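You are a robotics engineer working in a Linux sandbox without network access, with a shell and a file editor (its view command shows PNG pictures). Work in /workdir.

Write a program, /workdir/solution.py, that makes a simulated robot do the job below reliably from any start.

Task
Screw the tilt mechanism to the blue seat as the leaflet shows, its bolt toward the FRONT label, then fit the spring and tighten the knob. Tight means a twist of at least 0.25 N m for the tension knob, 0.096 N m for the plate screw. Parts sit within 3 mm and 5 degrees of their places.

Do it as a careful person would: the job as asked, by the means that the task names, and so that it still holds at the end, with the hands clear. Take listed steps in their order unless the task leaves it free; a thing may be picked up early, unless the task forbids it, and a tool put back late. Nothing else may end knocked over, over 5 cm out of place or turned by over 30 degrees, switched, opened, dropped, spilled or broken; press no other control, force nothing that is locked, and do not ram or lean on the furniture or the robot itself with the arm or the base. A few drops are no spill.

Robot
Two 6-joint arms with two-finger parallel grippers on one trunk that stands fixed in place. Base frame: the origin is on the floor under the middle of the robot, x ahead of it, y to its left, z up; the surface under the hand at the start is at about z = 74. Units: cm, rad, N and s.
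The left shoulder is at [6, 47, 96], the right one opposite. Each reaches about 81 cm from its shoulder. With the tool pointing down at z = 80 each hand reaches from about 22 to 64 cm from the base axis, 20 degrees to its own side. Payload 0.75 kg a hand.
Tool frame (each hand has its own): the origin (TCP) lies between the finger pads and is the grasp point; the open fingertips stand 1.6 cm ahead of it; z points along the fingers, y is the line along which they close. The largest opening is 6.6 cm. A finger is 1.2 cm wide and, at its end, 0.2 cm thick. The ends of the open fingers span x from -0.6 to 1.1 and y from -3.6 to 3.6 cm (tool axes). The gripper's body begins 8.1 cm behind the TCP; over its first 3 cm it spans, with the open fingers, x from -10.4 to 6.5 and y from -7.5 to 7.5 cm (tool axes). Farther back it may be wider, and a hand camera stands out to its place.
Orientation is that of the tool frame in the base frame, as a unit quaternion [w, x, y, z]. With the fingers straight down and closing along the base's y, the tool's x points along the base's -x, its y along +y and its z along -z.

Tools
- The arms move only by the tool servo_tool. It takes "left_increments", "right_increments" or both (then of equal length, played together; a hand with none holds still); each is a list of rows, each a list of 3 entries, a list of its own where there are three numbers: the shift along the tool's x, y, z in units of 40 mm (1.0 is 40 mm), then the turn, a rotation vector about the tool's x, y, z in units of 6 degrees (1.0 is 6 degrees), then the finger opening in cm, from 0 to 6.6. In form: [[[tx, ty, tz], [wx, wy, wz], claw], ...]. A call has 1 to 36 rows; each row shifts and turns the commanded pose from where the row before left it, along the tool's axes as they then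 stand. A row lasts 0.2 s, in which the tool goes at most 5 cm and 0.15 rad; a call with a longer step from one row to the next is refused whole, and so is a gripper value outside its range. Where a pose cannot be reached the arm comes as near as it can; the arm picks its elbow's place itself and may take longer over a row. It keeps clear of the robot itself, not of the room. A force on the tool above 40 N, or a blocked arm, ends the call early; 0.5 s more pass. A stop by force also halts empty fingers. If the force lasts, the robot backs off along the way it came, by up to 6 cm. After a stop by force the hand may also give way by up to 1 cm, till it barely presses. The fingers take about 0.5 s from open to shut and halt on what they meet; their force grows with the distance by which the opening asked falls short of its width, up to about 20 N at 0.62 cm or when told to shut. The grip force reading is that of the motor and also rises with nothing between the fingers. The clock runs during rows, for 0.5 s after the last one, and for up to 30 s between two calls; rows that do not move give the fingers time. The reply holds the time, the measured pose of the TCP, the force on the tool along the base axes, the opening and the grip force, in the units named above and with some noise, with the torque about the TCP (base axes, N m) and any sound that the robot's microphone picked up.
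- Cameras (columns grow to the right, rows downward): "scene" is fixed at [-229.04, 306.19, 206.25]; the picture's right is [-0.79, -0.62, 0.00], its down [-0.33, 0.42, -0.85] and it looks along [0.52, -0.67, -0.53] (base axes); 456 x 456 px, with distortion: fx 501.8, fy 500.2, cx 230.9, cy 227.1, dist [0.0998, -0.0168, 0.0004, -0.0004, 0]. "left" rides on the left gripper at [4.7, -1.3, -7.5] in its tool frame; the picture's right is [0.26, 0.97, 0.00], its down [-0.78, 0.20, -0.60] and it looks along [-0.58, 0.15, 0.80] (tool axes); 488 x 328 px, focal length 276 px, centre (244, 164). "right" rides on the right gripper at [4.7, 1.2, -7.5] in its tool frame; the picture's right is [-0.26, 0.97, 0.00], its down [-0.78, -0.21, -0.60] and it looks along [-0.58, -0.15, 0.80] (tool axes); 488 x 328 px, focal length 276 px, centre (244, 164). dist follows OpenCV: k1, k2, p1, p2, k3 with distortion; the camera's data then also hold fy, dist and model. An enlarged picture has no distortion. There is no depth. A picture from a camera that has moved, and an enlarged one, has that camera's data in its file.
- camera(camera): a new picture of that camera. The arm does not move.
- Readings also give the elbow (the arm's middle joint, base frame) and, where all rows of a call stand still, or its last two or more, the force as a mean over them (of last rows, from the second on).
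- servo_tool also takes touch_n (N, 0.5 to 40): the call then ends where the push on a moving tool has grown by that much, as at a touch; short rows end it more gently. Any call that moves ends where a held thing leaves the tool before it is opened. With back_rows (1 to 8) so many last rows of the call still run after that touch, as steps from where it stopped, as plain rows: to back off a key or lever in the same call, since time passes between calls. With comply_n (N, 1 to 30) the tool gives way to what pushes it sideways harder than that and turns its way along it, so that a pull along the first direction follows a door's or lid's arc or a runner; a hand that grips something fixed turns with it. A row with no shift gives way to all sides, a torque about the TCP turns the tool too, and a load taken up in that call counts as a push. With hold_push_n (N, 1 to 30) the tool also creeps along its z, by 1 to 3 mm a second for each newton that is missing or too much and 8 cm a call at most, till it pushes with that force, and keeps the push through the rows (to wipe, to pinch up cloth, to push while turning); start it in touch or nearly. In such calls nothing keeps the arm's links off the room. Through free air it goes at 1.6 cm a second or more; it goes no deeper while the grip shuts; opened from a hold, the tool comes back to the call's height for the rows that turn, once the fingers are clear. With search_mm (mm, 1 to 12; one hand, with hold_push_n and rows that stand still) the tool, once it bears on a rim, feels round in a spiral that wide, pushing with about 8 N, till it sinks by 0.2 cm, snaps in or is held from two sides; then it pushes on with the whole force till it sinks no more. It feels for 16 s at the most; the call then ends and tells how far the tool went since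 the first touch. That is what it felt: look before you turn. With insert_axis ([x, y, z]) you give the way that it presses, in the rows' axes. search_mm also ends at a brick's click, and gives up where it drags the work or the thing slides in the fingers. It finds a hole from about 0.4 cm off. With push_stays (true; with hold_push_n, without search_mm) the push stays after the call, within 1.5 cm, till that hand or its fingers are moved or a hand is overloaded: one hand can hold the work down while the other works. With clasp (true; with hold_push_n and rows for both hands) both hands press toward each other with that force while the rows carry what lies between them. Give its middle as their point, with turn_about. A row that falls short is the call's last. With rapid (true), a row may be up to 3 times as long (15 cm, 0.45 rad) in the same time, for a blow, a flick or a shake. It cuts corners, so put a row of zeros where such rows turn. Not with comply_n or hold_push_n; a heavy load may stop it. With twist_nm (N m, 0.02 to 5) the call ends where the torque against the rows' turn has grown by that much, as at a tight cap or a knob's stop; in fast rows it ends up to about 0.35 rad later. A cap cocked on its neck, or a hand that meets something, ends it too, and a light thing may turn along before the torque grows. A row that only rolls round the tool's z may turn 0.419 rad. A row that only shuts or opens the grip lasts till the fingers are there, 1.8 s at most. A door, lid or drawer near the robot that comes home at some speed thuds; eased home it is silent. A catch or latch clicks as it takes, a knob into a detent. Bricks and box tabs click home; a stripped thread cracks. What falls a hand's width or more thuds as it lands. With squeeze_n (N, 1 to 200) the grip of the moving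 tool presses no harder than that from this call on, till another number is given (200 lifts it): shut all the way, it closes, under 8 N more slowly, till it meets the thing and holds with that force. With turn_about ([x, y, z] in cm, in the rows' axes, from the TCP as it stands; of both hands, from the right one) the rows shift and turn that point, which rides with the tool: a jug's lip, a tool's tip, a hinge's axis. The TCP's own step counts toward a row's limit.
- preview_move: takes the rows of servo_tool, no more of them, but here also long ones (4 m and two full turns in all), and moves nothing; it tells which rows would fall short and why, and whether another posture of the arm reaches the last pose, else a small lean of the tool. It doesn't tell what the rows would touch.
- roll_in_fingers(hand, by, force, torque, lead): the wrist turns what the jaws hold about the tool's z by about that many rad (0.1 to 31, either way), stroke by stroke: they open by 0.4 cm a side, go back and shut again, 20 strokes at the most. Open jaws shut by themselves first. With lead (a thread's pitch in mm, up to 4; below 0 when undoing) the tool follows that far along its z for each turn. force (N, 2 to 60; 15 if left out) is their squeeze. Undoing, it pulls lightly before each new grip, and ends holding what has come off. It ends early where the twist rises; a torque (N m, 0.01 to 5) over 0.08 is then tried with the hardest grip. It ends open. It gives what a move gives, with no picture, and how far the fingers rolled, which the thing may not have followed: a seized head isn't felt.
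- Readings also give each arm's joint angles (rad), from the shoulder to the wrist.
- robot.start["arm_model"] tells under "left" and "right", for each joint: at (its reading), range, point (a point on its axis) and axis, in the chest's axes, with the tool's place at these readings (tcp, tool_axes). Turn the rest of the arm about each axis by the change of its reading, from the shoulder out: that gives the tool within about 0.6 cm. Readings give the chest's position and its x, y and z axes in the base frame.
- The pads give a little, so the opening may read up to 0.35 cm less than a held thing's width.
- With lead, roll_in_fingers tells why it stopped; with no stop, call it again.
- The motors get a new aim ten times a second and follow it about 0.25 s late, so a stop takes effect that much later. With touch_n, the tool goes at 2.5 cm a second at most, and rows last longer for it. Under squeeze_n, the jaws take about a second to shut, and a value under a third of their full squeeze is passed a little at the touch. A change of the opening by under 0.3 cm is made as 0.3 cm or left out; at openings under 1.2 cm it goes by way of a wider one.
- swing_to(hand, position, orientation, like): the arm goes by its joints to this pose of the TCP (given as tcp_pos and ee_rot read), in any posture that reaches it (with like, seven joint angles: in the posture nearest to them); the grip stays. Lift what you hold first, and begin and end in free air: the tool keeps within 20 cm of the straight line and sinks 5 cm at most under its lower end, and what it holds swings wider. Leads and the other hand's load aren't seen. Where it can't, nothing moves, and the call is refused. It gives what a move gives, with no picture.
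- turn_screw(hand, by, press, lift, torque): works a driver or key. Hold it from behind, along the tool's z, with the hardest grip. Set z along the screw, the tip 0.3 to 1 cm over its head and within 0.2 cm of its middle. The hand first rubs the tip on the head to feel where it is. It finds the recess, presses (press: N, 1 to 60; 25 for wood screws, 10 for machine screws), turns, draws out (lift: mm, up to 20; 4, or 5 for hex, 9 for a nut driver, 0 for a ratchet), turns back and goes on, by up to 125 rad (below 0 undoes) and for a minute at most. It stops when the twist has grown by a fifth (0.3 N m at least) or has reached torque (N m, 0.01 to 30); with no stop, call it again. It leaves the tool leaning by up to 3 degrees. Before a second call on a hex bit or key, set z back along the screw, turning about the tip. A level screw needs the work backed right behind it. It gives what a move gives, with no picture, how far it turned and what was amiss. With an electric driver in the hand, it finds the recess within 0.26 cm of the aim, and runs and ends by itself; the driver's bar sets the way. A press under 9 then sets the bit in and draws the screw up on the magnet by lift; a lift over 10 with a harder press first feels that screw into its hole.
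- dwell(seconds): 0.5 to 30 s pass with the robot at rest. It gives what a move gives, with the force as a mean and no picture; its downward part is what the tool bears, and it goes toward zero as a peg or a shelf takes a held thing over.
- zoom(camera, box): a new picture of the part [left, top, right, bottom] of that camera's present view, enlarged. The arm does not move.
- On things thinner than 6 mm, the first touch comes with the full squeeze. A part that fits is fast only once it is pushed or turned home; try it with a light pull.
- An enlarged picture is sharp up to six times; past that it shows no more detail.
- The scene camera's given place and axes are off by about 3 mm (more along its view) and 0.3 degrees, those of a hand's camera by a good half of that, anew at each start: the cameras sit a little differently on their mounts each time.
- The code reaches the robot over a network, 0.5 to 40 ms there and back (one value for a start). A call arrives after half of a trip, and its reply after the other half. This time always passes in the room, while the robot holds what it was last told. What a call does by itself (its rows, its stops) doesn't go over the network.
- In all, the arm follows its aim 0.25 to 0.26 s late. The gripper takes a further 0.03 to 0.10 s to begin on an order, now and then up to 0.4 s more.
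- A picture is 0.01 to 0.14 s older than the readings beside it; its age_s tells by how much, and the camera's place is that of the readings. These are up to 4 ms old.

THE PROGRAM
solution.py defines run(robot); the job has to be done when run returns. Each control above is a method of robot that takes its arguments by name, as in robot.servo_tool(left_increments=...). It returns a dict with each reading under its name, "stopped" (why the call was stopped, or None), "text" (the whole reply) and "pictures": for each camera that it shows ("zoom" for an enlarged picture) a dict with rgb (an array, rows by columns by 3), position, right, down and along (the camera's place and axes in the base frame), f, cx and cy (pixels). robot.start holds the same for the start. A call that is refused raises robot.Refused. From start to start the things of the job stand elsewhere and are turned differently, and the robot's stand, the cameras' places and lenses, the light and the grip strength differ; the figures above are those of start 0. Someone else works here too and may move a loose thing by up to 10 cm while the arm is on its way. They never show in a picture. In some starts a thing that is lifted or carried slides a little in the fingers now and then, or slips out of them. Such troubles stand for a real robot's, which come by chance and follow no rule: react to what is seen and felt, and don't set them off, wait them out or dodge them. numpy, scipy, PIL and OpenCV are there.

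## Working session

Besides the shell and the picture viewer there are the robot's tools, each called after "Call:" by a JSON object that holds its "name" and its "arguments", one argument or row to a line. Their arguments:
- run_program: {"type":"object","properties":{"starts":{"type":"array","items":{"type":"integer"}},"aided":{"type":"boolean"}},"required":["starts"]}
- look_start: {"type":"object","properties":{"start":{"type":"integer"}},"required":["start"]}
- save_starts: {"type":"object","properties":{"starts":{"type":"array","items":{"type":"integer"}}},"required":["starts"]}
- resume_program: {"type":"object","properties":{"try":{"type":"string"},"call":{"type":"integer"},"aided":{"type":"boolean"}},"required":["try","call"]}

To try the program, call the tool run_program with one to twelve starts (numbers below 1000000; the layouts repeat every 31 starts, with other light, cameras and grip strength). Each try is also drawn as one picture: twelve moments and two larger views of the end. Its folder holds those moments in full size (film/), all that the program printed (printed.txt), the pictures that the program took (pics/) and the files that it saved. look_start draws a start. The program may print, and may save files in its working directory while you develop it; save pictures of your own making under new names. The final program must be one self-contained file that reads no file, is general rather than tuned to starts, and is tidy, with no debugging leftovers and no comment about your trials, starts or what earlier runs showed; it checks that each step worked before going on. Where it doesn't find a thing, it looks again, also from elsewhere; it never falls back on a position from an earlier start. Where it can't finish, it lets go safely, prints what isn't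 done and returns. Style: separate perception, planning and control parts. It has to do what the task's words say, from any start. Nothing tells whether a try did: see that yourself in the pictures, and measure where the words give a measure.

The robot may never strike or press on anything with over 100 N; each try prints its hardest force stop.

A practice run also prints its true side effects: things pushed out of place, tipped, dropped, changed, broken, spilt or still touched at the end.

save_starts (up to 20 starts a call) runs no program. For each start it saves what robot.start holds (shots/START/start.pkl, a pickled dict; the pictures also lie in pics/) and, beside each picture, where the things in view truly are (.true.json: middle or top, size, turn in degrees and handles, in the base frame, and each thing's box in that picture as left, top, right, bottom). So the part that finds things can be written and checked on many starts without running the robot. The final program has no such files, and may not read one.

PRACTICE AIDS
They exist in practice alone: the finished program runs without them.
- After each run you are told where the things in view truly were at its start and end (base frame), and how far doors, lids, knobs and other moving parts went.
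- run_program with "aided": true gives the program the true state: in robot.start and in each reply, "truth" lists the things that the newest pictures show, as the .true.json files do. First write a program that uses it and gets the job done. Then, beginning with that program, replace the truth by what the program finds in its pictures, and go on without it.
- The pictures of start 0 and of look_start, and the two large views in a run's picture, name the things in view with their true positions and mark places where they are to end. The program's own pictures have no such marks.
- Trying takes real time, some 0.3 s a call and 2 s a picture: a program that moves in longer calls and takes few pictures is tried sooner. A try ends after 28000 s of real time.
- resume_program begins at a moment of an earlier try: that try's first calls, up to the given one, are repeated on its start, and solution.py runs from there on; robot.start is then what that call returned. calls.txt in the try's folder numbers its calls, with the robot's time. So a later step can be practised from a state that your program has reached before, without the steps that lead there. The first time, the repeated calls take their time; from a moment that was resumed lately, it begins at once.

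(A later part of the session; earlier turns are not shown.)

```bash
cd /workdir && for s in 118 122 113 110; do echo == $s; awk '/checkpoint cal/{f=1} /checkpoint mech/{f=0} f' runs/098_start$s/o.txt | grep 'MISS\|pushed\|TROUB' | sed 's/  */ /g' | cut -c1-110 | awk '/MISS/{printf "%s MISS %.2f\n",$1,$3; next}{print}' | tail -24; done; echo; awk '/checkpoint screws/{f=1} /checkpoint driver/{f=0} f' runs/098_start118/o.txt | grep -v '^$\|travel\|body\|  bit' | sed 's/  */ /g' | cut -c1-130 | awk '/press/{p=$0; n++; if(n==1)print; next} {if(n>1)print p " (" n ")"; n=0; print}' | head -70
```

```text
== 118
#267 pushed right [ 0.143 0.195 -0.97 ] [ 0.994 -0.11 0. ] 1.85 of 1.78 [ 1.092 -0.121 0. 0. 0. 0.113]
#288 MISS 1.95
#309 pushed left [ 0.168 -0.174 -0.97 ] [ 0.694 -0.72 0. ] 0.00 of 0.89 [ 0. -0. 0. 0. 0. -0.]
#360 MISS 1.42
#382 pushed left [ 0.392 -0.259 -0.883] [-0.06 -0.998 0. ] 0.68 of 0.62 [-0.037 -0.621 0. 0. 0. 0.024]
#396 MISS 0.82
#423 pushed right [ 0.216 0.11 -0.97 ] [ 0.999 -0.052 0. ] 0.63 of 0.62 [ 0.374 -0.019 0. 0. 0. 0.039]
#444 MISS 0.50
#470 pushed left [ 0.446 -0.462 -0.766] [-0.719 -0.694 0. ] 0.48 of 0.39 [-0.316 -0.305 0. 0. 0. 0.016]
#485 MISS 0.65
#514 pushed right [ 0.409 0.231 -0.883] [0.01 1. 0. ] 0.49 of 0.46 [0.005 0.479 0. 0. 0. 0.01 ]
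#533 MISS 0.24
#563 pushed left [ 0.454 -0.455 -0.766] [-0.708 -0.707 0. ] 0.12 of 0.13 [-0.079 -0.079 0. 0. 0. 0.004]
#579 MISS 0.28
#604 pushed right [ 0.407 0.234 -0.883] [0.002 1. 0. ] 0.16 of 0.19 [0. 0.159 0. 0. 0. 0.003]
#625 MISS 0.29
#657 pushed left [ 0.456 -0.453 -0.766] [-0.704 -0.71 0. ] 0.20 of 0.22 [-0.13 -0.131 0. 0. 0. 0.007]
#671 MISS 0.27
#700 pushed left [ 0.455 -0.454 -0.766] [-0.706 -0.708 0. ] 0.19 of 0.21 [-0.126 -0.127 0. 0. 0. 0.007]
#714 MISS 0.31
#749 pushed right [ 0.33 0.334 -0.883] [-0.711 0.704 0. ] 0.10 of 0.13 [-0.059 0.059 0. 0. 0. -0.005]
#768 MISS 0.19
#805 pushed right [ 0.331 0.333 -0.883] [-0.709 0.706 0. ] 0.10 of 0.13 [-0.061 0.06 0. 0. 0. -0.005]
#825 MISS 0.18
== 122
#154 MISS 0.16
#171 pushed left [ 0.332 -0.55 -0.766] [1. 0.02 0. ] 0.11 of 0.07 [0.065 0.001 0. 0. 0. 0.007]
#189 MISS 0.26
#215 pushed right [ 0.733 0.223 -0.643] [-0.73 0.683 0. ] 0.17 of 0.15 [-0.101 0.095 0. 0. 0. -0.008]
#238 MISS 0.19
#270 pushed left [ 0.018 -0.615 -0.788] [-1. -0.03 0. ] 0.32 of 0.12 [-0.314 -0.009 0. 0. 0. 0.002]
#286 MISS 0.23
#311 pushed right [ 0.322 0.342 -0.883] [0.686 0.727 0. ] 0.10 of 0.11 [0.062 0.066 0. 0. 0. 0.004]
#330 MISS 0.22
#345 pushed left [ 0.214 -0.113 -0.97 ] [0.999 0.036 0. ] 0.13 of 0.11 [ 0.093 0.003 0. 0. 0. -0.007]
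#361 MISS 0.08
== 113
#162 MISS 0.20
#188 pushed right [ 0.176 0.166 -0.97 ] [-0.686 0.728 0. ] 0.06 of 0.08 [-0.032 0.034 0. 0. 0. -0.003]
#208 MISS 0.19
#233 pushed left [-0.019 -0.615 -0.788] [-1. 0.03 0. ] 0.09 of 0.11 [-0.089 0.003 0. 0. 0. 0.001]
#249 MISS 0.11
== 110
#161 MISS 0.25
#184 pushed right [ 0.197 0.14 -0.97 ] [-0.093 0.996 0. ] 0.16 of 0.19 [-0.013 0.142 0. 0. 0. -0.006]
#202 MISS 0.06

#1090 checkpoint screws call 1090 t 1160.1 cpu 82
#1097 driver None
#1097 driver (array([-0.17 , 0.025, -0. ]), 0.00312335154409471)
#1107 gap 4.17 [ 0.398 0.579 1.932 -2.332 0.881 -0.518] [ 0.082 0.077 -0.024]
#1115 lifted [0.09 0.311 9.144] [ 0.002 -0.005 1. ] [ 0.4 0.358 1.904 -2.131 0.733 -0.801] [False]
#1115 drive right 3 (np.float64(0.0), array([ 0.865, 0.357, 1.899, -2.386, 0.597, -0.66 ]), array([False]))
#1121 look [ 0.004 0.172 -0.105] [ 0.654 -0.296 0.256]
#1121 head 0.77 [-0.02 0. 0. ]
#1128 hover [-0.017 0.001 0.418]
#1131 press [-0.017 -0.017 -0.289] 0
#1145 press [-0.007 -0.096 -1.002] 1 (8)
#1149 out 3 [-0.014 0.239 0.795] 0.05431638122929083
#1151 drive right 0 (np.float64(0.0), array([ 0.69 , 0.69 , 1.291, -1.971, 0.416, -1.137]), array([ True]))
#1157 look [-0.026 0.681 -0.354] [ 2.768 0.188 -0.054]
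#1157 head 0.87 [0.02 0.02 0. ]
#1168 hover [-0.031 -0.004 0.304]
#1171 press [-0.07 0.121 -0.349] 0
#1187 press [ 0.445 -0.798 -0.86 ] 0 (9)
#1191 out 3 [0.037 0.651 1.205] 0.03469173468998754
#1196 look [ 0.085 -0.29 -0.269] [-1.111 -0.357 0.109]
#1196 head 0.84 [0.04 0.04 0. ]
#1203 hover [-0.021 0.005 0.39 ]
#1206 press [-0.025 0.113 -0.182] 0
#1216 press [-0.104 -0.194 -1.143] 1 (6)
#1220 out 3 [0.045 0.277 0.892] 0.033108926341001155
#1225 look [-0.1 0.123 0.085] [ 0.598 0.382 -0.115]
#1234 look [ 0.016 1.659 -0.394] [ 6.248 -0.114 0.042]
#1235 mouth 0.76 [ 0.03 -0.03 0. ]
#1249 look [ 0.003 0.038 -0.017] [ 0.015 -0.004 0.002]
#1251 back [ 0. -0.003 0.071] -0.24633819960259307
#1259 driver (array([-0.332, -0.277, 0. ]), -0.2493386033970708)
#1259 STEPFAIL Traceback (most recent call last):
 File "solution.py", line 3022, in upto
 for f in fs: f()
 ~^^
 File "solution.py", line 2768, in run
 loose = self.drive_all()
 File "solution.py", line 2755, in drive_all
 self.hand_over()
 ~~~~~~~~~~~~~~^^
 File "solution.py", line 2694, in hand_over
 before = self.hold_out(grip)
 File "solution.py", line 2679, in hold_out
 ~~~~~~~~~~~~~~~~^^^^^
 ~~~~~~~^^^^^^^^^^^^^^^
 self.move(q)
 ~~~~~~~~~^^^
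 File "solution.py", line 1556, in move
 self.aim(q + self.offset(q, np.clip((q - self.q) / 0.003, -1, 1)))
 ~~~~~~~~^^^^^^^^^^^^^^^^^^^^^^^^^^^^^^^^^^^^^^^^^^^^^^^^^^^^^^^^^^
 File "solution.py", line 1517, in aim
 return self._check(reply)
 ~~~~~~~~~~~^^^^^^^
 File "solution.py", line 1501, in _check
 raise kind(f"{self.name} hand: {reply['stopped']}")
<run_path>.Bumped: right hand: stopped (right hand): the arm was blocked; the commanded pose is now the measured one
#1267 driver (array([-0.317, -0.187, 0. ]), -0.2566627198967133)
#1278 gap 4.29 [ 0.443 0.612 1.864 -2.117 0.958 -0.635] [ 0.108 -0.003 -0.009]
#1286 lifted [0.152 0.146 9.01 ] [-0.004 -0.003 1. ] [ 0.446 0.404 1.841 -1.948 0.869 -0.902] [False]
#1289 look [-0.276 0.326 -0.558] [0.332 0.418 0.02 ]
#1291 REFUSED swing_to it found no way there; nothing moved
#1296 look [ 0.326 -0.026 0.291] [ 0.91 -0.613 0.151]
#1296 held out [38.417 0.125 86.96 ] [-0.013 -0.016 1. ] [ 0.827 0.3 1.855 -1.119 -0.552 -2.346] [0.51 0.364 1.531 1.397 1.281 1.2
#1305 gap 4.17 [0.66 0.447 1.44 1.415 1.133 1.312] [ 0.056 -0.135 0.044]
#1311 drive left 2 (np.float64(0.0), array([0.409, 0.387, 1.643, 1.583, 0.955, 1.155]), array([False]))
#1315 look [-0.027 0.119 0.406] [ 0.476 -0.715 0.034]
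#1315 head 0.87 [0.02 0. 0. ]
#1324 hover [-0.012 0.009 0.339]
#1327 press [0.043 0.028 0.034] 0
#1341 press [ 0.023 0.052 -0.655] 1 (8)
```

```bash
cd /workdir && cat src/50_control.py
```

```text
# ======================================================================================
# Control
# ======================================================================================

class Dropped(Failure):
    """What a hand held has left it."""


class Bumped(Failure):
    """A move was ended by something in its way."""


class Tight(Failure):
    """A turn was ended by the twist against it."""


class NoPath(Failure):
    """No free way leads to a posture."""


class Link:
    """The connection to the robot; keeps the newest readings."""

    def __init__(self, robot):
        self.robot = robot
        self.reading = robot.start
        self.at_rest = True
        self.clicks = 0

    def call(self, tool, **arguments):
        reply = getattr(self.robot, tool)(**arguments)
        self.clicks += "heard: click" in reply["text"]
        if "left_tcp_pos" in reply:
            self.reading = reply
            self.at_rest = tool == "dwell"
        return reply


class Hand:
    """Moves one arm, making up for the sag and the friction of its soft joints."""

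    OPEN = 6.6
    STIFFNESS = np.array([70.0, 270.0, 200.0, 55.0, 150.0, 30.0]) * 100   # N cm per rad
    SAG = np.array([0.0, 3.1, 2.5, 11.0, 7.0, 0.0]) / 1000                # rad per N m of the arm's weight
    FRICTION = np.array([2.8, 2.3, 2.0, 2.5, 3.3, 2.8]) / 1000            # rad by which a moving joint trails
    GRIND = np.array([0.0, 1.7, 1.8, 8.0, 1.5, 0.0]) / 1000               # more of that per N m that it bears

    def __init__(self, link, name, obstacles):
        self.link = link
        self.name = name
        self.arm = Arm(name, link.robot.start)
        self.body = Body(self.arm)
        self.planner = Planner(self.body, obstacles)
        self.opening = self.OPEN
        self.bias = np.zeros(6)
        self._joints = None, None
        self.lag = np.zeros(6)
        self.pivot = None
        self.command = self.origin = self.q

    # ---- readings

    @property
    def q(self):
        if self._joints[0] is not self.link.reading:
            self._joints = self.link.reading, self.arm.joints_of(self.link.reading)
        return self._joints[1]

    @property
    def pose(self):
        return self.arm.tool(self.q)

    @property
    def gap(self):
        return self.link.reading[self.name + "_finger_gap"]

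    def cover(self):
        """Centres and radii of spheres that cover the arm and its gripper."""
        centres, radii = self.body.spheres(self.q, load=False)
        return centres[0], radii

    def rest(self, seconds=0.5):
        """Stands still; gives the mean force on the tool."""
        reply = self._check(self.link.call("dwell", seconds=seconds))
        return np.array(reply.get(self.name + "_mean force", reply[self.name + "_force"]))

    # ---- single calls

    def _check(self, reply):
        if reply["stopped"]:
            self.command = self.q
            kind = Dropped if "left the tool" in reply["stopped"] else Tight if "torque grew" in reply["stopped"] else Bumped
            raise kind(f"{self.name} hand: {reply['stopped']}")
        return reply

    def aim(self, command, splits=3):
        """Sends the joints straight to a command."""
        pose = self.arm.chain(command)[0]
        try:
            reply = self.link.call("swing_to", hand=self.name, position=pose.p.tolist(),
                                   orientation=np.roll(Rotation.from_matrix(pose.R).as_quat(), 1).tolist(),
                                   like=np.insert(command, 2, 0.0).tolist())
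        except self.link.robot.Refused:
            if not splits or self.planner.distance(command, self.command) < 4:
                return self.lead([self.command, command])
            self.aim((self.command + command) / 2, splits - 1)
            return self.aim(command, splits - 1)
        self.command = np.array(command)
        return self._check(reply)

    def play(self, rows, **options):
        for i in range(0, len(rows), 36):
            reply = self._check(self.link.call("servo_tool", **{self.name + "_increments": rows[i:i + 36]}, **options))
        return reply

    def grip(self, opening, rows=3, **options):
        """Opens or shuts the fingers; gives the gap."""
        self.opening = opening
        self.play([[[0, 0, 0], [0, 0, 0], opening]] * rows, **options)
        self.body.opening = self.gap
        return self.gap

    def picture(self, around=None, span=None):
        """A picture of this hand's camera; with a point and a span (cm), enlarged to show that much round it."""
        if not self.link.at_rest:
            self.rest()
        view = View(self.arm, self.q, self.gap)
        zoom = 1.0 if around is None else min(6.0, SIZE[1] * view.grain(around) / span)
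        if zoom < 1.2:
            reply = self.link.call("camera", camera=self.name)
        else:
            corner = np.clip(view.project(around) - SIZE / zoom / 2, 0, SIZE - SIZE / zoom)
            reply = self.link.call("zoom", camera=self.name, box=[*corner.tolist(), *(corner + SIZE / zoom).tolist()])
        return View(self.arm, self.q, self.gap, next(iter(reply["pictures"].values())), self.planner.other.cover())

    # ---- moves

    def offset(self, q, sense, point=(0.0, 0.0, 0.0), push=(0.0, 0.0, 0.0)):
        """By how much to overshoot a posture when the joints move in a sense and a point of the tool pushes."""
        own = self.arm.weight(q)
        extra = (self.arm.jacobian(q)[2] * self.body.weight + self.arm.jacobian(q, point)[:3].T @ push)
        friction = self.FRICTION + self.GRIND * np.abs(own - extra / 100)
        return self.bias - self.SAG * own + extra / self.STIFFNESS + sense * friction

    def move(self, q):
        """A straight joint move."""
        self.origin = self.q
        self.aim(q + self.offset(q, np.clip((q - self.q) / 0.003, -1, 1)))

    def lead(self, commands, pace=0.12, **options):
        """Sends the joints smoothly through close-set commands, the first being the present one; pace is a row's turn."""
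        poses, rows = [self.arm.chain(q)[0] for q in commands], []
        for i, (a, b) in enumerate(zip(poses, poses[1:])):
            ease = 2 if i in (0, len(poses) - 2) else 1
            parts = ease * math.ceil(max(norm(b.p - a.p) / 3, norm(log_rot(a.R.T @ b.R)) / pace, 0.1))
            for k in range(parts):
                step = a.toward(b, k / parts).inverse() @ a.toward(b, (k + 1) / parts)
                rows.append([(step.p / 4).tolist(), (log_rot(step.R) / deg(6)).tolist(), self.opening])
        self.command = commands[-1]
        self.play(rows, **options)

    def follow(self, path, pace=0.12, **options):
        """Goes smoothly through close-set postures, the first being the present one."""
        self.lead([self.command] + [b + self.offset(b, np.clip((b - a) / 0.002, -1, 1)) for a, b in zip(path, path[1:])],
                  pace, **options)

    def travel(self, goal, ignore=()):
        """Goes to a posture by a planned path. A loaded hand keeps its tilt if it can, and must if the load is heavy."""
        steady = len(self.body.load) > 0
        path = self.planner.route(self.q, goal, steady, ignore, 500 if self.body.weight > 5 or not steady else 120)
        if path is None and steady and self.body.weight <= 5:
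            steady, path = False, self.planner.route(self.q, goal, False, ignore)
        if path is None:
            raise NoPath(f"no free path for the {self.name} hand")
        dbg('travel', steady, [self.arm.tool(q).p.round() for q in path]) if len(self.body.load) else 0
        self.bias *= 0.5
        for a, b in zip(path, path[1:]):
            if steady:
                self.follow(self.planner.leg(a, b, steady))
            else:
                parts = math.ceil(max(self.planner.distance(a, b) / 45, np.abs(b - a).max() / 1.6, 0.1))
                for q in np.linspace(a, b, parts + 1)[1:]:
                    self.move(q)

    def visit(self, goal):
        """Tries to travel to a posture that is not essential; after a bump the arm goes back. Tells if it got there."""
        try:
            self.travel(goal)
        except NoPath:
            return False
        except Bumped:
            self.move(self.origin)
            return False
        return True

    def posture(self, pose, swivel=False):
        """The posture for a pose close by. An overloaded shoulder stays if the held thing may turn about a pivot instead."""
        if self.pivot is not None and self.body.overloaded(self.q)[0] and pose.p[2] > self.pose.p[2] - 2:
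            return self.arm.without_shoulder(self.q, pose, self.pivot, swivel)
        q = self.arm.solve(pose, self.q, 0.0)
        if q is None or np.abs(q - self.q).max() > 1.0:
            raise Failure(f"the {self.name} hand cannot reach {pose.p.round(1)} from where it is")
        return q

    def rate(self, goal, way):
        """How the joints turn for each cm that the tool comes along a way up to a pose."""
        return (self.posture(goal) - self.posture(goal.shifted(-0.1 * way))) / 0.1

    def slide(self, goal, step=1.5):
        """Goes to a pose along a straight line."""
        path = self.planner.line(self.q, goal, step)
        if path is None:
            raise Failure(f"the {self.name} hand cannot reach {goal.p.round(1)} in a straight line")
        self.follow(path)

    def approach(self, goal, point=(0.0, 0.0, 0.0), way=-UP, within=0.04, tries=8):
        """Comes up to a pose along a way, again and again, until a point of the tool lands true."""
        rate = self.rate(goal, way)
        sense = np.where(rate < 0, -1.0, 1.0)
        for attempt in range(tries):
            q = self.posture(goal)
            back = q - sense * np.clip(np.abs(rate), 0.012, 0.1)
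            self.aim(back + self.offset(back, -sense))
            self.aim(q + self.offset(q, sense))
            self.bias += (q - self.q) / (attempt + 1.2)
            miss = self.pose(point) - goal(point)
            aside = norm(miss - way * (miss @ way))
            if aside < within * (1 + 0.1 * attempt) and abs(miss @ way) < 0.15:
                break
        self.lag = self.command - q
        return aside

    def advance(self, goal, point=(0.0, 0.0, 0.0), press=0.0):
        """Goes on after an approach, with the joints trailing as they did there. A point of the tool may press down (N)."""
        q = self.posture(goal)
        self.aim(q + self.lag - press * self.arm.jacobian(q, point)[2] / self.STIFFNESS)
        return (self.pose(point) - goal(point))[2]

    def step(self, goal, way=-UP):
        """A short move along a way."""
        q = self.posture(goal)
        self.aim(q + self.offset(q, np.clip(self.rate(goal, way) / 0.002, -1, 1)))

    def rise(self, *heights, way=UP):
        """Goes straight up, or along another way, to these distances from where it is, step by step."""
        begin = self.pose
        for height in heights:
            self.step(begin.shifted(height * way), way)

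    def shove(self, point, way, distance, back):
        """Pushes what a point of the tool meets close by over a distance, then backs off. Gives how far that went.

        The arm is a soft spring: it is wound up in steps no longer than what is left to go, so nothing overshoots.
        """
        begin, J = self.pose, self.arm.jacobian(self.q, point)
        give = way @ J[:3] @ (J[:3].T @ way / self.STIFFNESS)
        sense = np.clip(np.linalg.solve(J, np.r_[way, 0, 0, 0]) / 0.002, -1, 1)
        wound = gone = moved = 0.0
        touch = None
        while moved < distance - 0.03 and wound / give < 15 and (touch is not None or gone < 2.2):
            step = float(np.clip(0.7 * (distance - moved), 0.07, 0.6)) if wound / give > 2 else min(0.25, 2 * give)
            q = self.posture(begin.shifted((gone + step) * way))
            self.aim(q + self.offset(q, sense, point, wound / give * way))
            went = (self.pose(point) - begin(point)) @ way - gone
            gone, wound = gone + went, wound + step - went
            touch = None if wound < max(0.7 * give, 0.14) else gone if touch is None else touch
            moved = 0.0 if touch is None or wound / give < 2 else gone - touch - 0.04
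            dbg('      shove F %.1f step %.2f went %.3f moved %.2f' % (wound / give, step, went, moved), (self.pose(point) - begin(point) - gone * way).round(2))
        self.step(begin.shifted(gone * way), -way)
        self.step(begin.shifted((gone - back) * way), -way)
        return moved

    def relax(self):
        """Stops pushing on whatever the hand touches."""
        self.aim(self.q + self.offset(self.q, np.zeros(6)))

    def hold(self, spheres, frame, weight=0.0, pivots=False):
        """Notes that the hand now holds a thing that lies at a frame, and if it may turn about that frame's vertical."""
        self.pivot = self.pose.inverse()(frame.p) if pivots else None
        spheres = np.array(spheres, float)
        self.body.load = np.c_[(self.pose.inverse() @ frame)(spheres[:, :3]), spheres[:, 3]]
        self.body.weight = weight

    def pick_up(self, kind, place, grip):
        """Grips a round thing and lifts it a little. Gives its pose in the tool's frame, or None if it is missed."""
        way, point = unit(grip.pose.p - self.arm.tool(grip.before).p), grip.pose.inverse()(place.p)
        self.grip(grip.opening)
        self.travel(grip.before)
        if kind.NEAR < 1:
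            self.approach(grip.pose.shifted(-kind.NEAR * way), point, way)
            self.advance(grip.pose)
        else:
            self.approach(grip.pose.shifted(-kind.NEAR * way), way=way, within=0.08, tries=3)
            self.slide(grip.pose, 0.8)
        gap, out = self.grip(0.0), UP if place.R[2, 2] > 0.99 else -way
        dbg('gap', gap, self.pose(point) - place.p, grip.style, grip.pose.R[:, 2])
        if not (kind.WIDTHS[0] < gap < kind.WIDTHS[1] if grip.style else gap > 0.5 * kind.WIDTHS[0]):
            self.planner.shun(self.q)
            return self.let_go(kind, out)
        seen, meant = (pose.inverse()(place.p) for pose in (self.pose, grip.pose))
        held = Pose([seen[0], meant[1], seen[2]], grip.pose.R.T @ place.R)
        self.hold(kind.SPHERES, self.pose @ held)
        self.planner.obstacles.pop(kind.NAME, None)
        self.rise(0.4, 0.9, 1.5, 3.5, way=out)
        return held

    def let_go(self, kind, way=UP):
        """Opens the fingers and goes up, clear of the thing."""
        if kind.NEAR < 1:
            self.release(max(kind.OPENING, self.gap + 0.6))
            self.rise(0.4, 0.9, 1.5, 3.5, way=way)
        else:
            self.relax()
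            self.release(kind.OPENING)
            self.slide(self.pose.shifted(6.5 * way))

    def withdraw(self):
        """Opens the fingers wide and goes back along them."""
        self.release(self.OPEN)
        self.slide(self.pose.shifted(-6 * self.pose.R[:, 2]))

    def release(self, opening):
        self.body.load, self.body.weight, self.pivot = np.zeros((0, 4)), 0.0, None
        self.grip(opening)
```

```bash
cd /workdir && cat src/65_bolt.py; for s in 111 118; do echo == $s; awk '/checkpoint knob/{f=1} f' runs/098_start$s/o.txt | grep -v '^$\|travel\|^    [a-z~]\|^  File' | sed 's/  */ /g' | cut -c1-130 | head -60; done; sed -n '1222,1234p' runs/098_start118/calls.txt | cut -c1-260
```

```text
class BoltStep:
    """Puts the spring and the knob on the bolt, and tightens the knob."""

    TWIST, TURNS = 0.45, 8

    def __init__(self, bench):
        self.bench = bench
        self.salvage = Salvage(bench)
        self.bolt = None

    def find_bolt(self):
        bench = self.bench
        spot = bench.places[Mechanism](Mechanism.BOLT)
        self.bolt = bench.inspect(bench.right, spot, lambda view: find_bolt(view, spot, 0.6), views=4)
        if self.bolt is None:
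            raise Failure("the bolt is not seen")

    def on_bolt(self, z):
        return np.r_[self.bolt[:2], z]

    def plan(self, kind, place):
        """The best way to take a thing from a place to the bolt: hand, the place as gripped, and the grips there and here."""
        ends, options = [place], []
        if kind is Spring and place.R[2, 2] < 0.5:
            ends.append(place @ Pose(kind.HEIGHT * UP, rot_x(math.pi)))
        for hand in (self.bench.right, self.bench.left):
            planner = hand.planner
            puts = planner.grips(kind, Pose(self.on_bolt(kind.SEATED)), self.bolt[2] + 2 - kind.SEATED, ignore=[Spring.NAME])
            for end in ends:
                pair = planner.pair(planner.grips(kind, end, 7.5, head_on=True), puts)
                if pair is not None:
                    options.append((pair[0].cost + pair[1].cost - hand.arm.side, hand, end, *pair))
        return min(options, key=lambda option: option[0])[1:] if options else None

    def plan_standing(self, kind):
        """Finds a standing thing anew, and checks from just before the grip that it is still there; gives the plan."""
        bench = self.bench
        for attempt in range(6):
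            shift = bench.look_again(bench.nearer(bench.places[kind].p), kind)
            plan = self.plan(kind, bench.places[kind])
            if plan is None:
                raise Failure(f"no grip carries the {kind.NAME} to the bolt")
            hand, place, take, _ = plan
            bench.make_room(hand, take.before)
            hand.grip(kind.OPENING)
            hand.travel(take.before)
            if stands_at(hand.picture(), kind, place) or (attempt and shift < 0.5):
                return plan
        raise Failure(f"the {kind.NAME} is not seen to stay at its place")

    def put(self, hand, kind, foot, grip):
        """Lowers the held thing over the bolt till it rests, trying round about if it stops short."""
        R = grip.pose.R
        self.bench.make_room(hand, grip.before)
        hand.travel(grip.before)
        for radius, angle in [(0.0, 0)] + [(r, a + 50 * r) for r in (0.6, 1.1) for a in range(0, 360, 60)]:
            def at(z):
                return Pose(self.on_bolt(z) + radius * rot_z(deg(angle))[:, 0] - R @ foot, R)

            hand.approach(at(self.bolt[2] + 1.2), foot, within=0.05, tries=4)
            for z in np.arange(self.bolt[2] + 0.3, kind.SEATED - 1.0, -0.6):
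                hand.step(at(z))
                if hand.pose(foot)[2] - z > 0.8:
                    break
            dbg('   lowered', hand.pose(foot) - self.on_bolt(kind.SEATED))
            if hand.pose(foot)[2] < kind.SEATED + 1.3:
                return hand.let_go(kind)
            hand.slide(at(self.bolt[2] + 1.5), 0.6)
        raise Failure(f"the {kind.NAME} does not go over the bolt")

    def pictures(self, kind, z):
        """Pictures from several sides of the top of a thing whose foot is at a level on the bolt."""
        hand, top = self.bench.right, self.on_bolt(z + kind.HEIGHT)
        return [hand.picture(top, 9.0) for _ in self.bench.watch(
            hand, top + grid([-2, 2], [-2, 2], 0.3), (17, 28), (deg(10), deg(40)), 3, 3, [kind.NAME, Mechanism.NAME])]

    def seated(self, kind):
        """Whether a thing is seen to rest on the bolt."""
        views, spot = self.pictures(kind, kind.SEATED), self.on_bolt(kind.SEATED)
        return (find_spring_on_bolt if kind is Spring else find_knob_on_bolt)(views, spot) is not None

    def fit(self, kind):
        """Brings a thing onto the bolt, from where it stands or from wherever it falls on the way."""
        bench = self.bench
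        if self.bolt is None:
            self.find_bolt()
        for _ in range(10):
            try:
                if bench.lost is None:
                    plan = self.plan_standing(kind)
                elif norm((bench.lost - self.bolt)[:2]) < 4 and self.seated(kind):
                    bench.lost = None
                    return bench.note(kind, Pose(self.on_bolt(kind.SEATED)))
                else:
                    place = self.salvage.find(kind, bench.lost, [bench.places[Knob if kind is Spring else Spring].p])
                    bench.lost, plan = place.p, self.plan(kind, place)
                    if plan is None:
                        bench.lost = self.salvage.lay_out(kind, place, lambda other: self.plan(kind, other))
                        continue
                hand, place, take, put = plan
                bench.make_room(hand, take.before)
                held = hand.pick_up(kind, place, take)
                if held is None:
                    bench.lost = place.p
                else:
                    self.put(hand, kind, held.p, put)
                    bench.lost = self.bolt
            except Dropped:
                bench.after_drop()
                dbg('TROUBLE', bench.lost)
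        raise Failure(f"the {kind.NAME} could not be put on the bolt")

    def plan_strokes(self):
        """The hand that turns the knob, and its postures for a stroke: whole sixths of a turn where they fit."""
        point = self.on_bolt(Knob.SEATED + Knob.GRIP - Knob.TRAVEL / 2)
        hand, stroke = max(((hand, hand.planner.stroke(point, [Spring.NAME, Knob.NAME, "other arm"]))
                            for hand in (self.bench.right, self.bench.left)), key=lambda plan: (len(plan[1]) - 1) // 12)
        if len(stroke) < 6:
            raise Failure("no hand can turn the knob")
        spare = (len(stroke) - 1) % 12 if len(stroke) > 12 else 0
        return hand, stroke[spare // 2:][:len(stroke) - spare]

    def wind(self):
        """Turns the knob, stroke by stroke, until two strokes in a row end by the twist. Tells if they did."""
        hand, stroke = self.plan_strokes()
        dbg('stroke', hand.name, len(stroke), stroke[0], stroke[-1], hand.arm.tool(stroke[0]).R[:, 2])
        begin = hand.arm.tool(stroke[0])
        forth = [hand.arm.solve(hand.arm.tool(q).shifted(-0.15 * UP * k / len(stroke)), q, 0.0) for k, q in enumerate(stroke)]
        self.bench.park(self.bench.other(hand))
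        hand.grip(Hand.OPEN)
        hand.travel(hand.planner.line(stroke[0], begin.shifted(5 * UP))[-1])
        hand.approach(begin.shifted(4.5 * UP), tries=3)
        hand.slide(begin, 0.8)
        steps = stops = 0
        while stops < 2 and steps * 5 < 360 * self.TURNS:
            if not Knob.WIDTHS[0] < hand.grip(0.0) < Knob.WIDTHS[1]:
                break
            try:
                hand.follow(forth, deg(2.6), twist_nm=self.TWIST)
                stops = 0
            except Tight:
                stops += 1
            reached = int(hand.planner.distance(np.array(stroke), hand.q).argmin())
            steps += max(reached, 3)
            dbg('turned', steps * 5, stops, hand.link.reading[hand.name + '_torque'], hand.link.reading[hand.name + '_force'], hand.gap)
            hand.relax()
            hand.grip(Hand.OPEN)
            if stops < 2 and reached:
                hand.follow(stroke[reached::-1])
        hand.slide(hand.pose.shifted(5 * UP))
        return stops == 2

    def tighten(self):
        for _ in range(3):
            stopped, z = self.wind(), Knob.SEATED - Knob.TRAVEL
            foot = find_knob_on_bolt(self.pictures(Knob, z), self.on_bolt(z))
            if stopped and foot is not None and foot[2] < Knob.SEATED - 0.4:
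                return
        raise Failure("the knob is not tight")
== 111
#1436 checkpoint knob call 1436 t 1462.7 cpu 87
#1436 stroke right 25 [ 0.628 1.043 0.647 0.802 1.285 -1.491] [ 1.07 1.044 0.646 -0.874 1.286 1.423] [-0.231 0.706 -0.669]
#1451 turned 120 0 [-0.01, 0.09, 0.11] [-2.7, -7.5, 0.8] 5.18
#1457 turned 240 0 [-0.05, 0.08, 0.12] [-2.6, -4.8, 0.2] 5.18
#1463 turned 360 0 [-0.05, 0.06, 0.1] [-0.9, -4.0, -0.2] 5.18
#1469 turned 480 0 [-0.05, 0.06, 0.11] [-0.7, -3.7, -0.3] 5.18
#1475 turned 600 0 [-0.03, 0.07, 0.13] [-0.7, -3.0, 0.3] 5.18
#1481 turned 720 0 [-0.03, -0.14, 0.13] [-5.4, -9.2, 0.3] 5.18
#1487 turned 840 0 [-0.06, -0.17, 0.09] [-2.0, -5.1, 0.1] 5.18
#1493 turned 960 0 [-0.07, 0.06, 0.13] [-2.6, -6.5, 0.6] 5.18
#1499 turned 1080 0 [-0.1, -0.09, 0.04] [-1.3, -5.1, 1.6] 5.18
#1505 turned 1200 0 [-0.02, -0.18, 0.12] [-3.5, -8.2, 0.3] 5.18
#1511 turned 1320 0 [-0.02, -0.06, 0.16] [-4.4, -9.1, 1.1] 5.18
#1517 turned 1440 0 [-0.04, 0.07, 0.1] [-1.9, -5.5, 1.8] 5.18
#1523 turned 1560 0 [-0.03, 0.02, 0.12] [-2.0, -6.0, 0.6] 5.18
#1529 turned 1680 0 [-0.07, 0.08, 0.1] [-1.3, -6.0, 1.3] 5.18
#1535 turned 1800 0 [-0.06, -0.02, 0.11] [-2.2, -5.9, 1.2] 5.18
#1541 turned 1920 0 [-0.06, 0.06, 0.11] [-2.6, -7.3, 2.0] 5.18
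#1547 turned 2040 0 [-0.06, -0.03, 0.1] [-3.2, -7.6, -0.2] 5.18
#1553 turned 2160 0 [-0.03, 0.1, 0.18] [-2.2, -6.1, 0.6] 5.18
#1558 turned 2180 1 [0.23, -0.22, -0.29] [0.0, 1.5, -3.7] 5.18
#1563 turned 2215 2 [0.13, -0.11, -0.13] [1.4, 2.8, -3.5] 4.9
#1576 knob 0.06 [-0.338 -0.507 0.096]
#1576 stroke right 25 [ 0.628 1.043 0.647 0.802 1.285 -1.491] [ 1.07 1.044 0.646 -0.874 1.286 1.423] [-0.231 0.706 -0.669]
#1590 turned 15 1 [0.05, -0.17, -0.28] [-2.6, -0.8, -3.2] 4.86
#1595 turned 55 2 [0.05, -0.13, -0.25] [-1.8, 0.2, -3.2] 4.9
#1608 knob 0.04 [ 0.159 0.332 -0.067]
#1608 stroke right 25 [ 0.628 1.043 0.647 0.802 1.285 -1.491] [ 1.07 1.044 0.646 -0.874 1.286 1.423] [-0.231 0.706 -0.669]
#1621 STEPFAIL Traceback (most recent call last):
 ~^^
 ~~~~~~~~~^^
 pace, **options)
 ^^^^^^^^^^^^^^^^
 ~~~~~^^^^^^^^^^^^
<run_path>.Dropped: right hand: stopped in row 8 (right hand): the held thing left the tool; the commanded pose is now the measure
#1625 stroke right 25 [ 0.628 1.043 0.647 0.802 1.285 -1.491] [ 1.07 1.044 0.646 -0.874 1.286 1.423] [-0.231 0.706 -0.669]
#1636 turned 15 1 [0.04, 0.03, 0.01] [0.4, 1.5, -4.2] 4.95
#1641 turned 55 2 [0.0, -0.19, -0.37] [-1.9, 0.1, -2.9] 4.9
#1655 knob 0.06 [-0.364 -0.34 0.068]
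#1655 stroke right 25 [ 0.628 1.043 0.647 0.802 1.285 -1.491] [ 1.07 1.044 0.646 -0.874 1.286 1.423] [-0.231 0.706 -0.669]
#1666 turned 15 1 [0.12, -0.2, -0.42] [-2.3, 0.3, -3.7] 4.81
#1671 turned 30 2 [0.12, 0.08, -0.1] [-0.2, 1.2, -3.9] 4.91
#1685 knob 0.60 [-0.31 -0.627 0.006]
#1686 checkpoint tight call 1686 t 2052.7 cpu 95
#1689 real 1928 s, 1690 calls
== 118
#1549 checkpoint knob call 1549 t 1641.7 cpu 102
#1549 stroke right 13 [ 0.568 0.804 1.114 0.749 0.689 -1.201] [ 0.845 0.807 1.112 -0.888 0.697 1.149] [ 0.268 0.693 -0.669]
#1563 turned 60 0 [0.15, 0.06, 0.12] [-4.8, -5.2, 2.3] 5.19
#1568 turned 120 0 [0.14, 0.14, 0.1] [-5.4, -6.3, 2.7] 5.19
#1573 turned 180 0 [0.09, 0.13, 0.13] [-5.4, -6.8, 2.3] 5.19
#1578 turned 240 0 [0.19, -0.11, 0.15] [-1.4, -3.8, 0.7] 5.19
#1583 turned 300 0 [0.11, 0.13, 0.13] [-4.2, -5.5, 2.0] 5.19
#1588 turned 360 0 [0.09, 0.12, 0.12] [-0.9, -2.2, -0.1] 5.19
#1593 turned 420 0 [0.2, -0.12, 0.12] [-5.8, -6.6, 1.7] 5.19
#1598 turned 480 0 [0.05, 0.19, 0.12] [-4.4, -5.4, 2.9] 5.19
#1603 turned 540 0 [0.09, 0.17, 0.11] [-4.9, -4.9, 2.6] 5.19
#1608 turned 600 0 [0.17, -0.1, 0.13] [-5.7, -7.0, 1.6] 5.19
#1613 turned 660 0 [0.16, 0.08, 0.1] [-3.3, -5.3, 2.5] 5.19
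#1618 turned 720 0 [0.12, 0.18, 0.12] [-4.7, -5.6, 2.8] 5.19
#1623 turned 780 0 [0.11, 0.13, 0.12] [-2.3, -4.0, 0.7] 5.19
#1628 turned 840 0 [0.08, 0.1, 0.12] [-1.0, -2.3, 0.9] 5.19
#1633 turned 900 0 [0.07, 0.12, 0.1] [-1.0, -3.6, 0.9] 5.19
#1638 turned 960 0 [0.13, 0.11, 0.1] [-5.5, -6.4, 1.3] 5.19
#1643 turned 1020 0 [0.13, 0.0, 0.11] [-4.0, -6.2, 0.4] 5.19
#1648 turned 1080 0 [0.23, -0.07, 0.13] [-5.9, -6.7, 1.9] 5.19
#1653 turned 1140 0 [0.19, -0.04, 0.09] [-4.8, -5.1, 1.7] 5.19
#1658 turned 1200 0 [0.08, 0.09, 0.11] [-4.0, -4.8, 1.3] 5.19
#1663 turned 1260 0 [0.2, -0.08, 0.11] [-2.2, -3.0, 1.0] 5.19
#1668 turned 1320 0 [0.19, -0.05, 0.17] [-5.6, -5.6, 1.9] 5.19
#1673 turned 1380 0 [0.15, 0.12, 0.1] [-4.6, -5.0, 2.5] 5.19
#1678 turned 1440 0 [0.13, 0.12, 0.09] [-3.6, -5.2, 2.1] 5.19
#1683 turned 1500 0 [0.14, 0.1, 0.13] [-4.2, -5.8, 1.9] 5.19
#1688 turned 1560 0 [0.18, -0.08, 0.1] [-4.7, -5.2, 0.7] 5.19
#1693 turned 1620 0 [0.25, -0.11, 0.12] [-2.4, -3.3, 0.4] 5.19
#1698 turned 1680 0 [0.1, 0.14, 0.11] [-4.8, -5.4, 2.6] 5.19
#1703 turned 1740 0 [0.09, 0.15, 0.1] [-5.1, -5.6, 2.0] 5.19
#1708 turned 1800 0 [0.14, 0.16, 0.13] [-4.8, -5.2, 2.5] 5.19
#1713 turned 1860 0 [0.1, 0.17, 0.13] [-3.8, -5.0, 1.6] 5.19
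#1718 turned 1920 0 [0.16, 0.1, 0.09] [-0.7, -2.7, 0.2] 5.19
#1723 turned 1980 0 [0.18, -0.17, 0.11] [-2.6, -4.1, 0.5] 5.19
#1728 turned 2040 0 [0.11, 0.21, 0.11] [-4.9, -5.5, 1.6] 5.19
#1733 turned 2100 0 [0.13, 0.1, 0.16] [-1.8, -3.4, 1.0] 5.19
#1738 turned 2160 0 [0.13, 0.15, 0.15] [-2.1, -3.5, 1.1] 5.19
#1743 turned 2180 1 [-0.18, -0.38, -0.48] [1.2, 3.2, -2.6] 5.19
#1748 turned 2195 2 [0.09, -0.05, -0.11] [-1.4, -1.1, -1.4] 5.26
#1761 knob 0.63 [-0.09 -0.018 -0.016]
#1762 checkpoint tight call 1762 t 2158.4 cpu 105
#1764 real 1854 s, 1765 calls
1222 1289.5 s swing_to
1223 1290.5 s dwell
1224 1290.5 s camera
1225 1290.6 s zoom
1226 1292.6 s swing_to
1227 1293.5 s swing_to
1228 1294.6 s swing_to
1229 1298.3 s servo_tool
1230 1302.1 s servo_tool
1231 1305.0 s servo_tool
1232 1306.1 s dwell
1233 1306.1 s camera
1234 1306.2 s zoom
```

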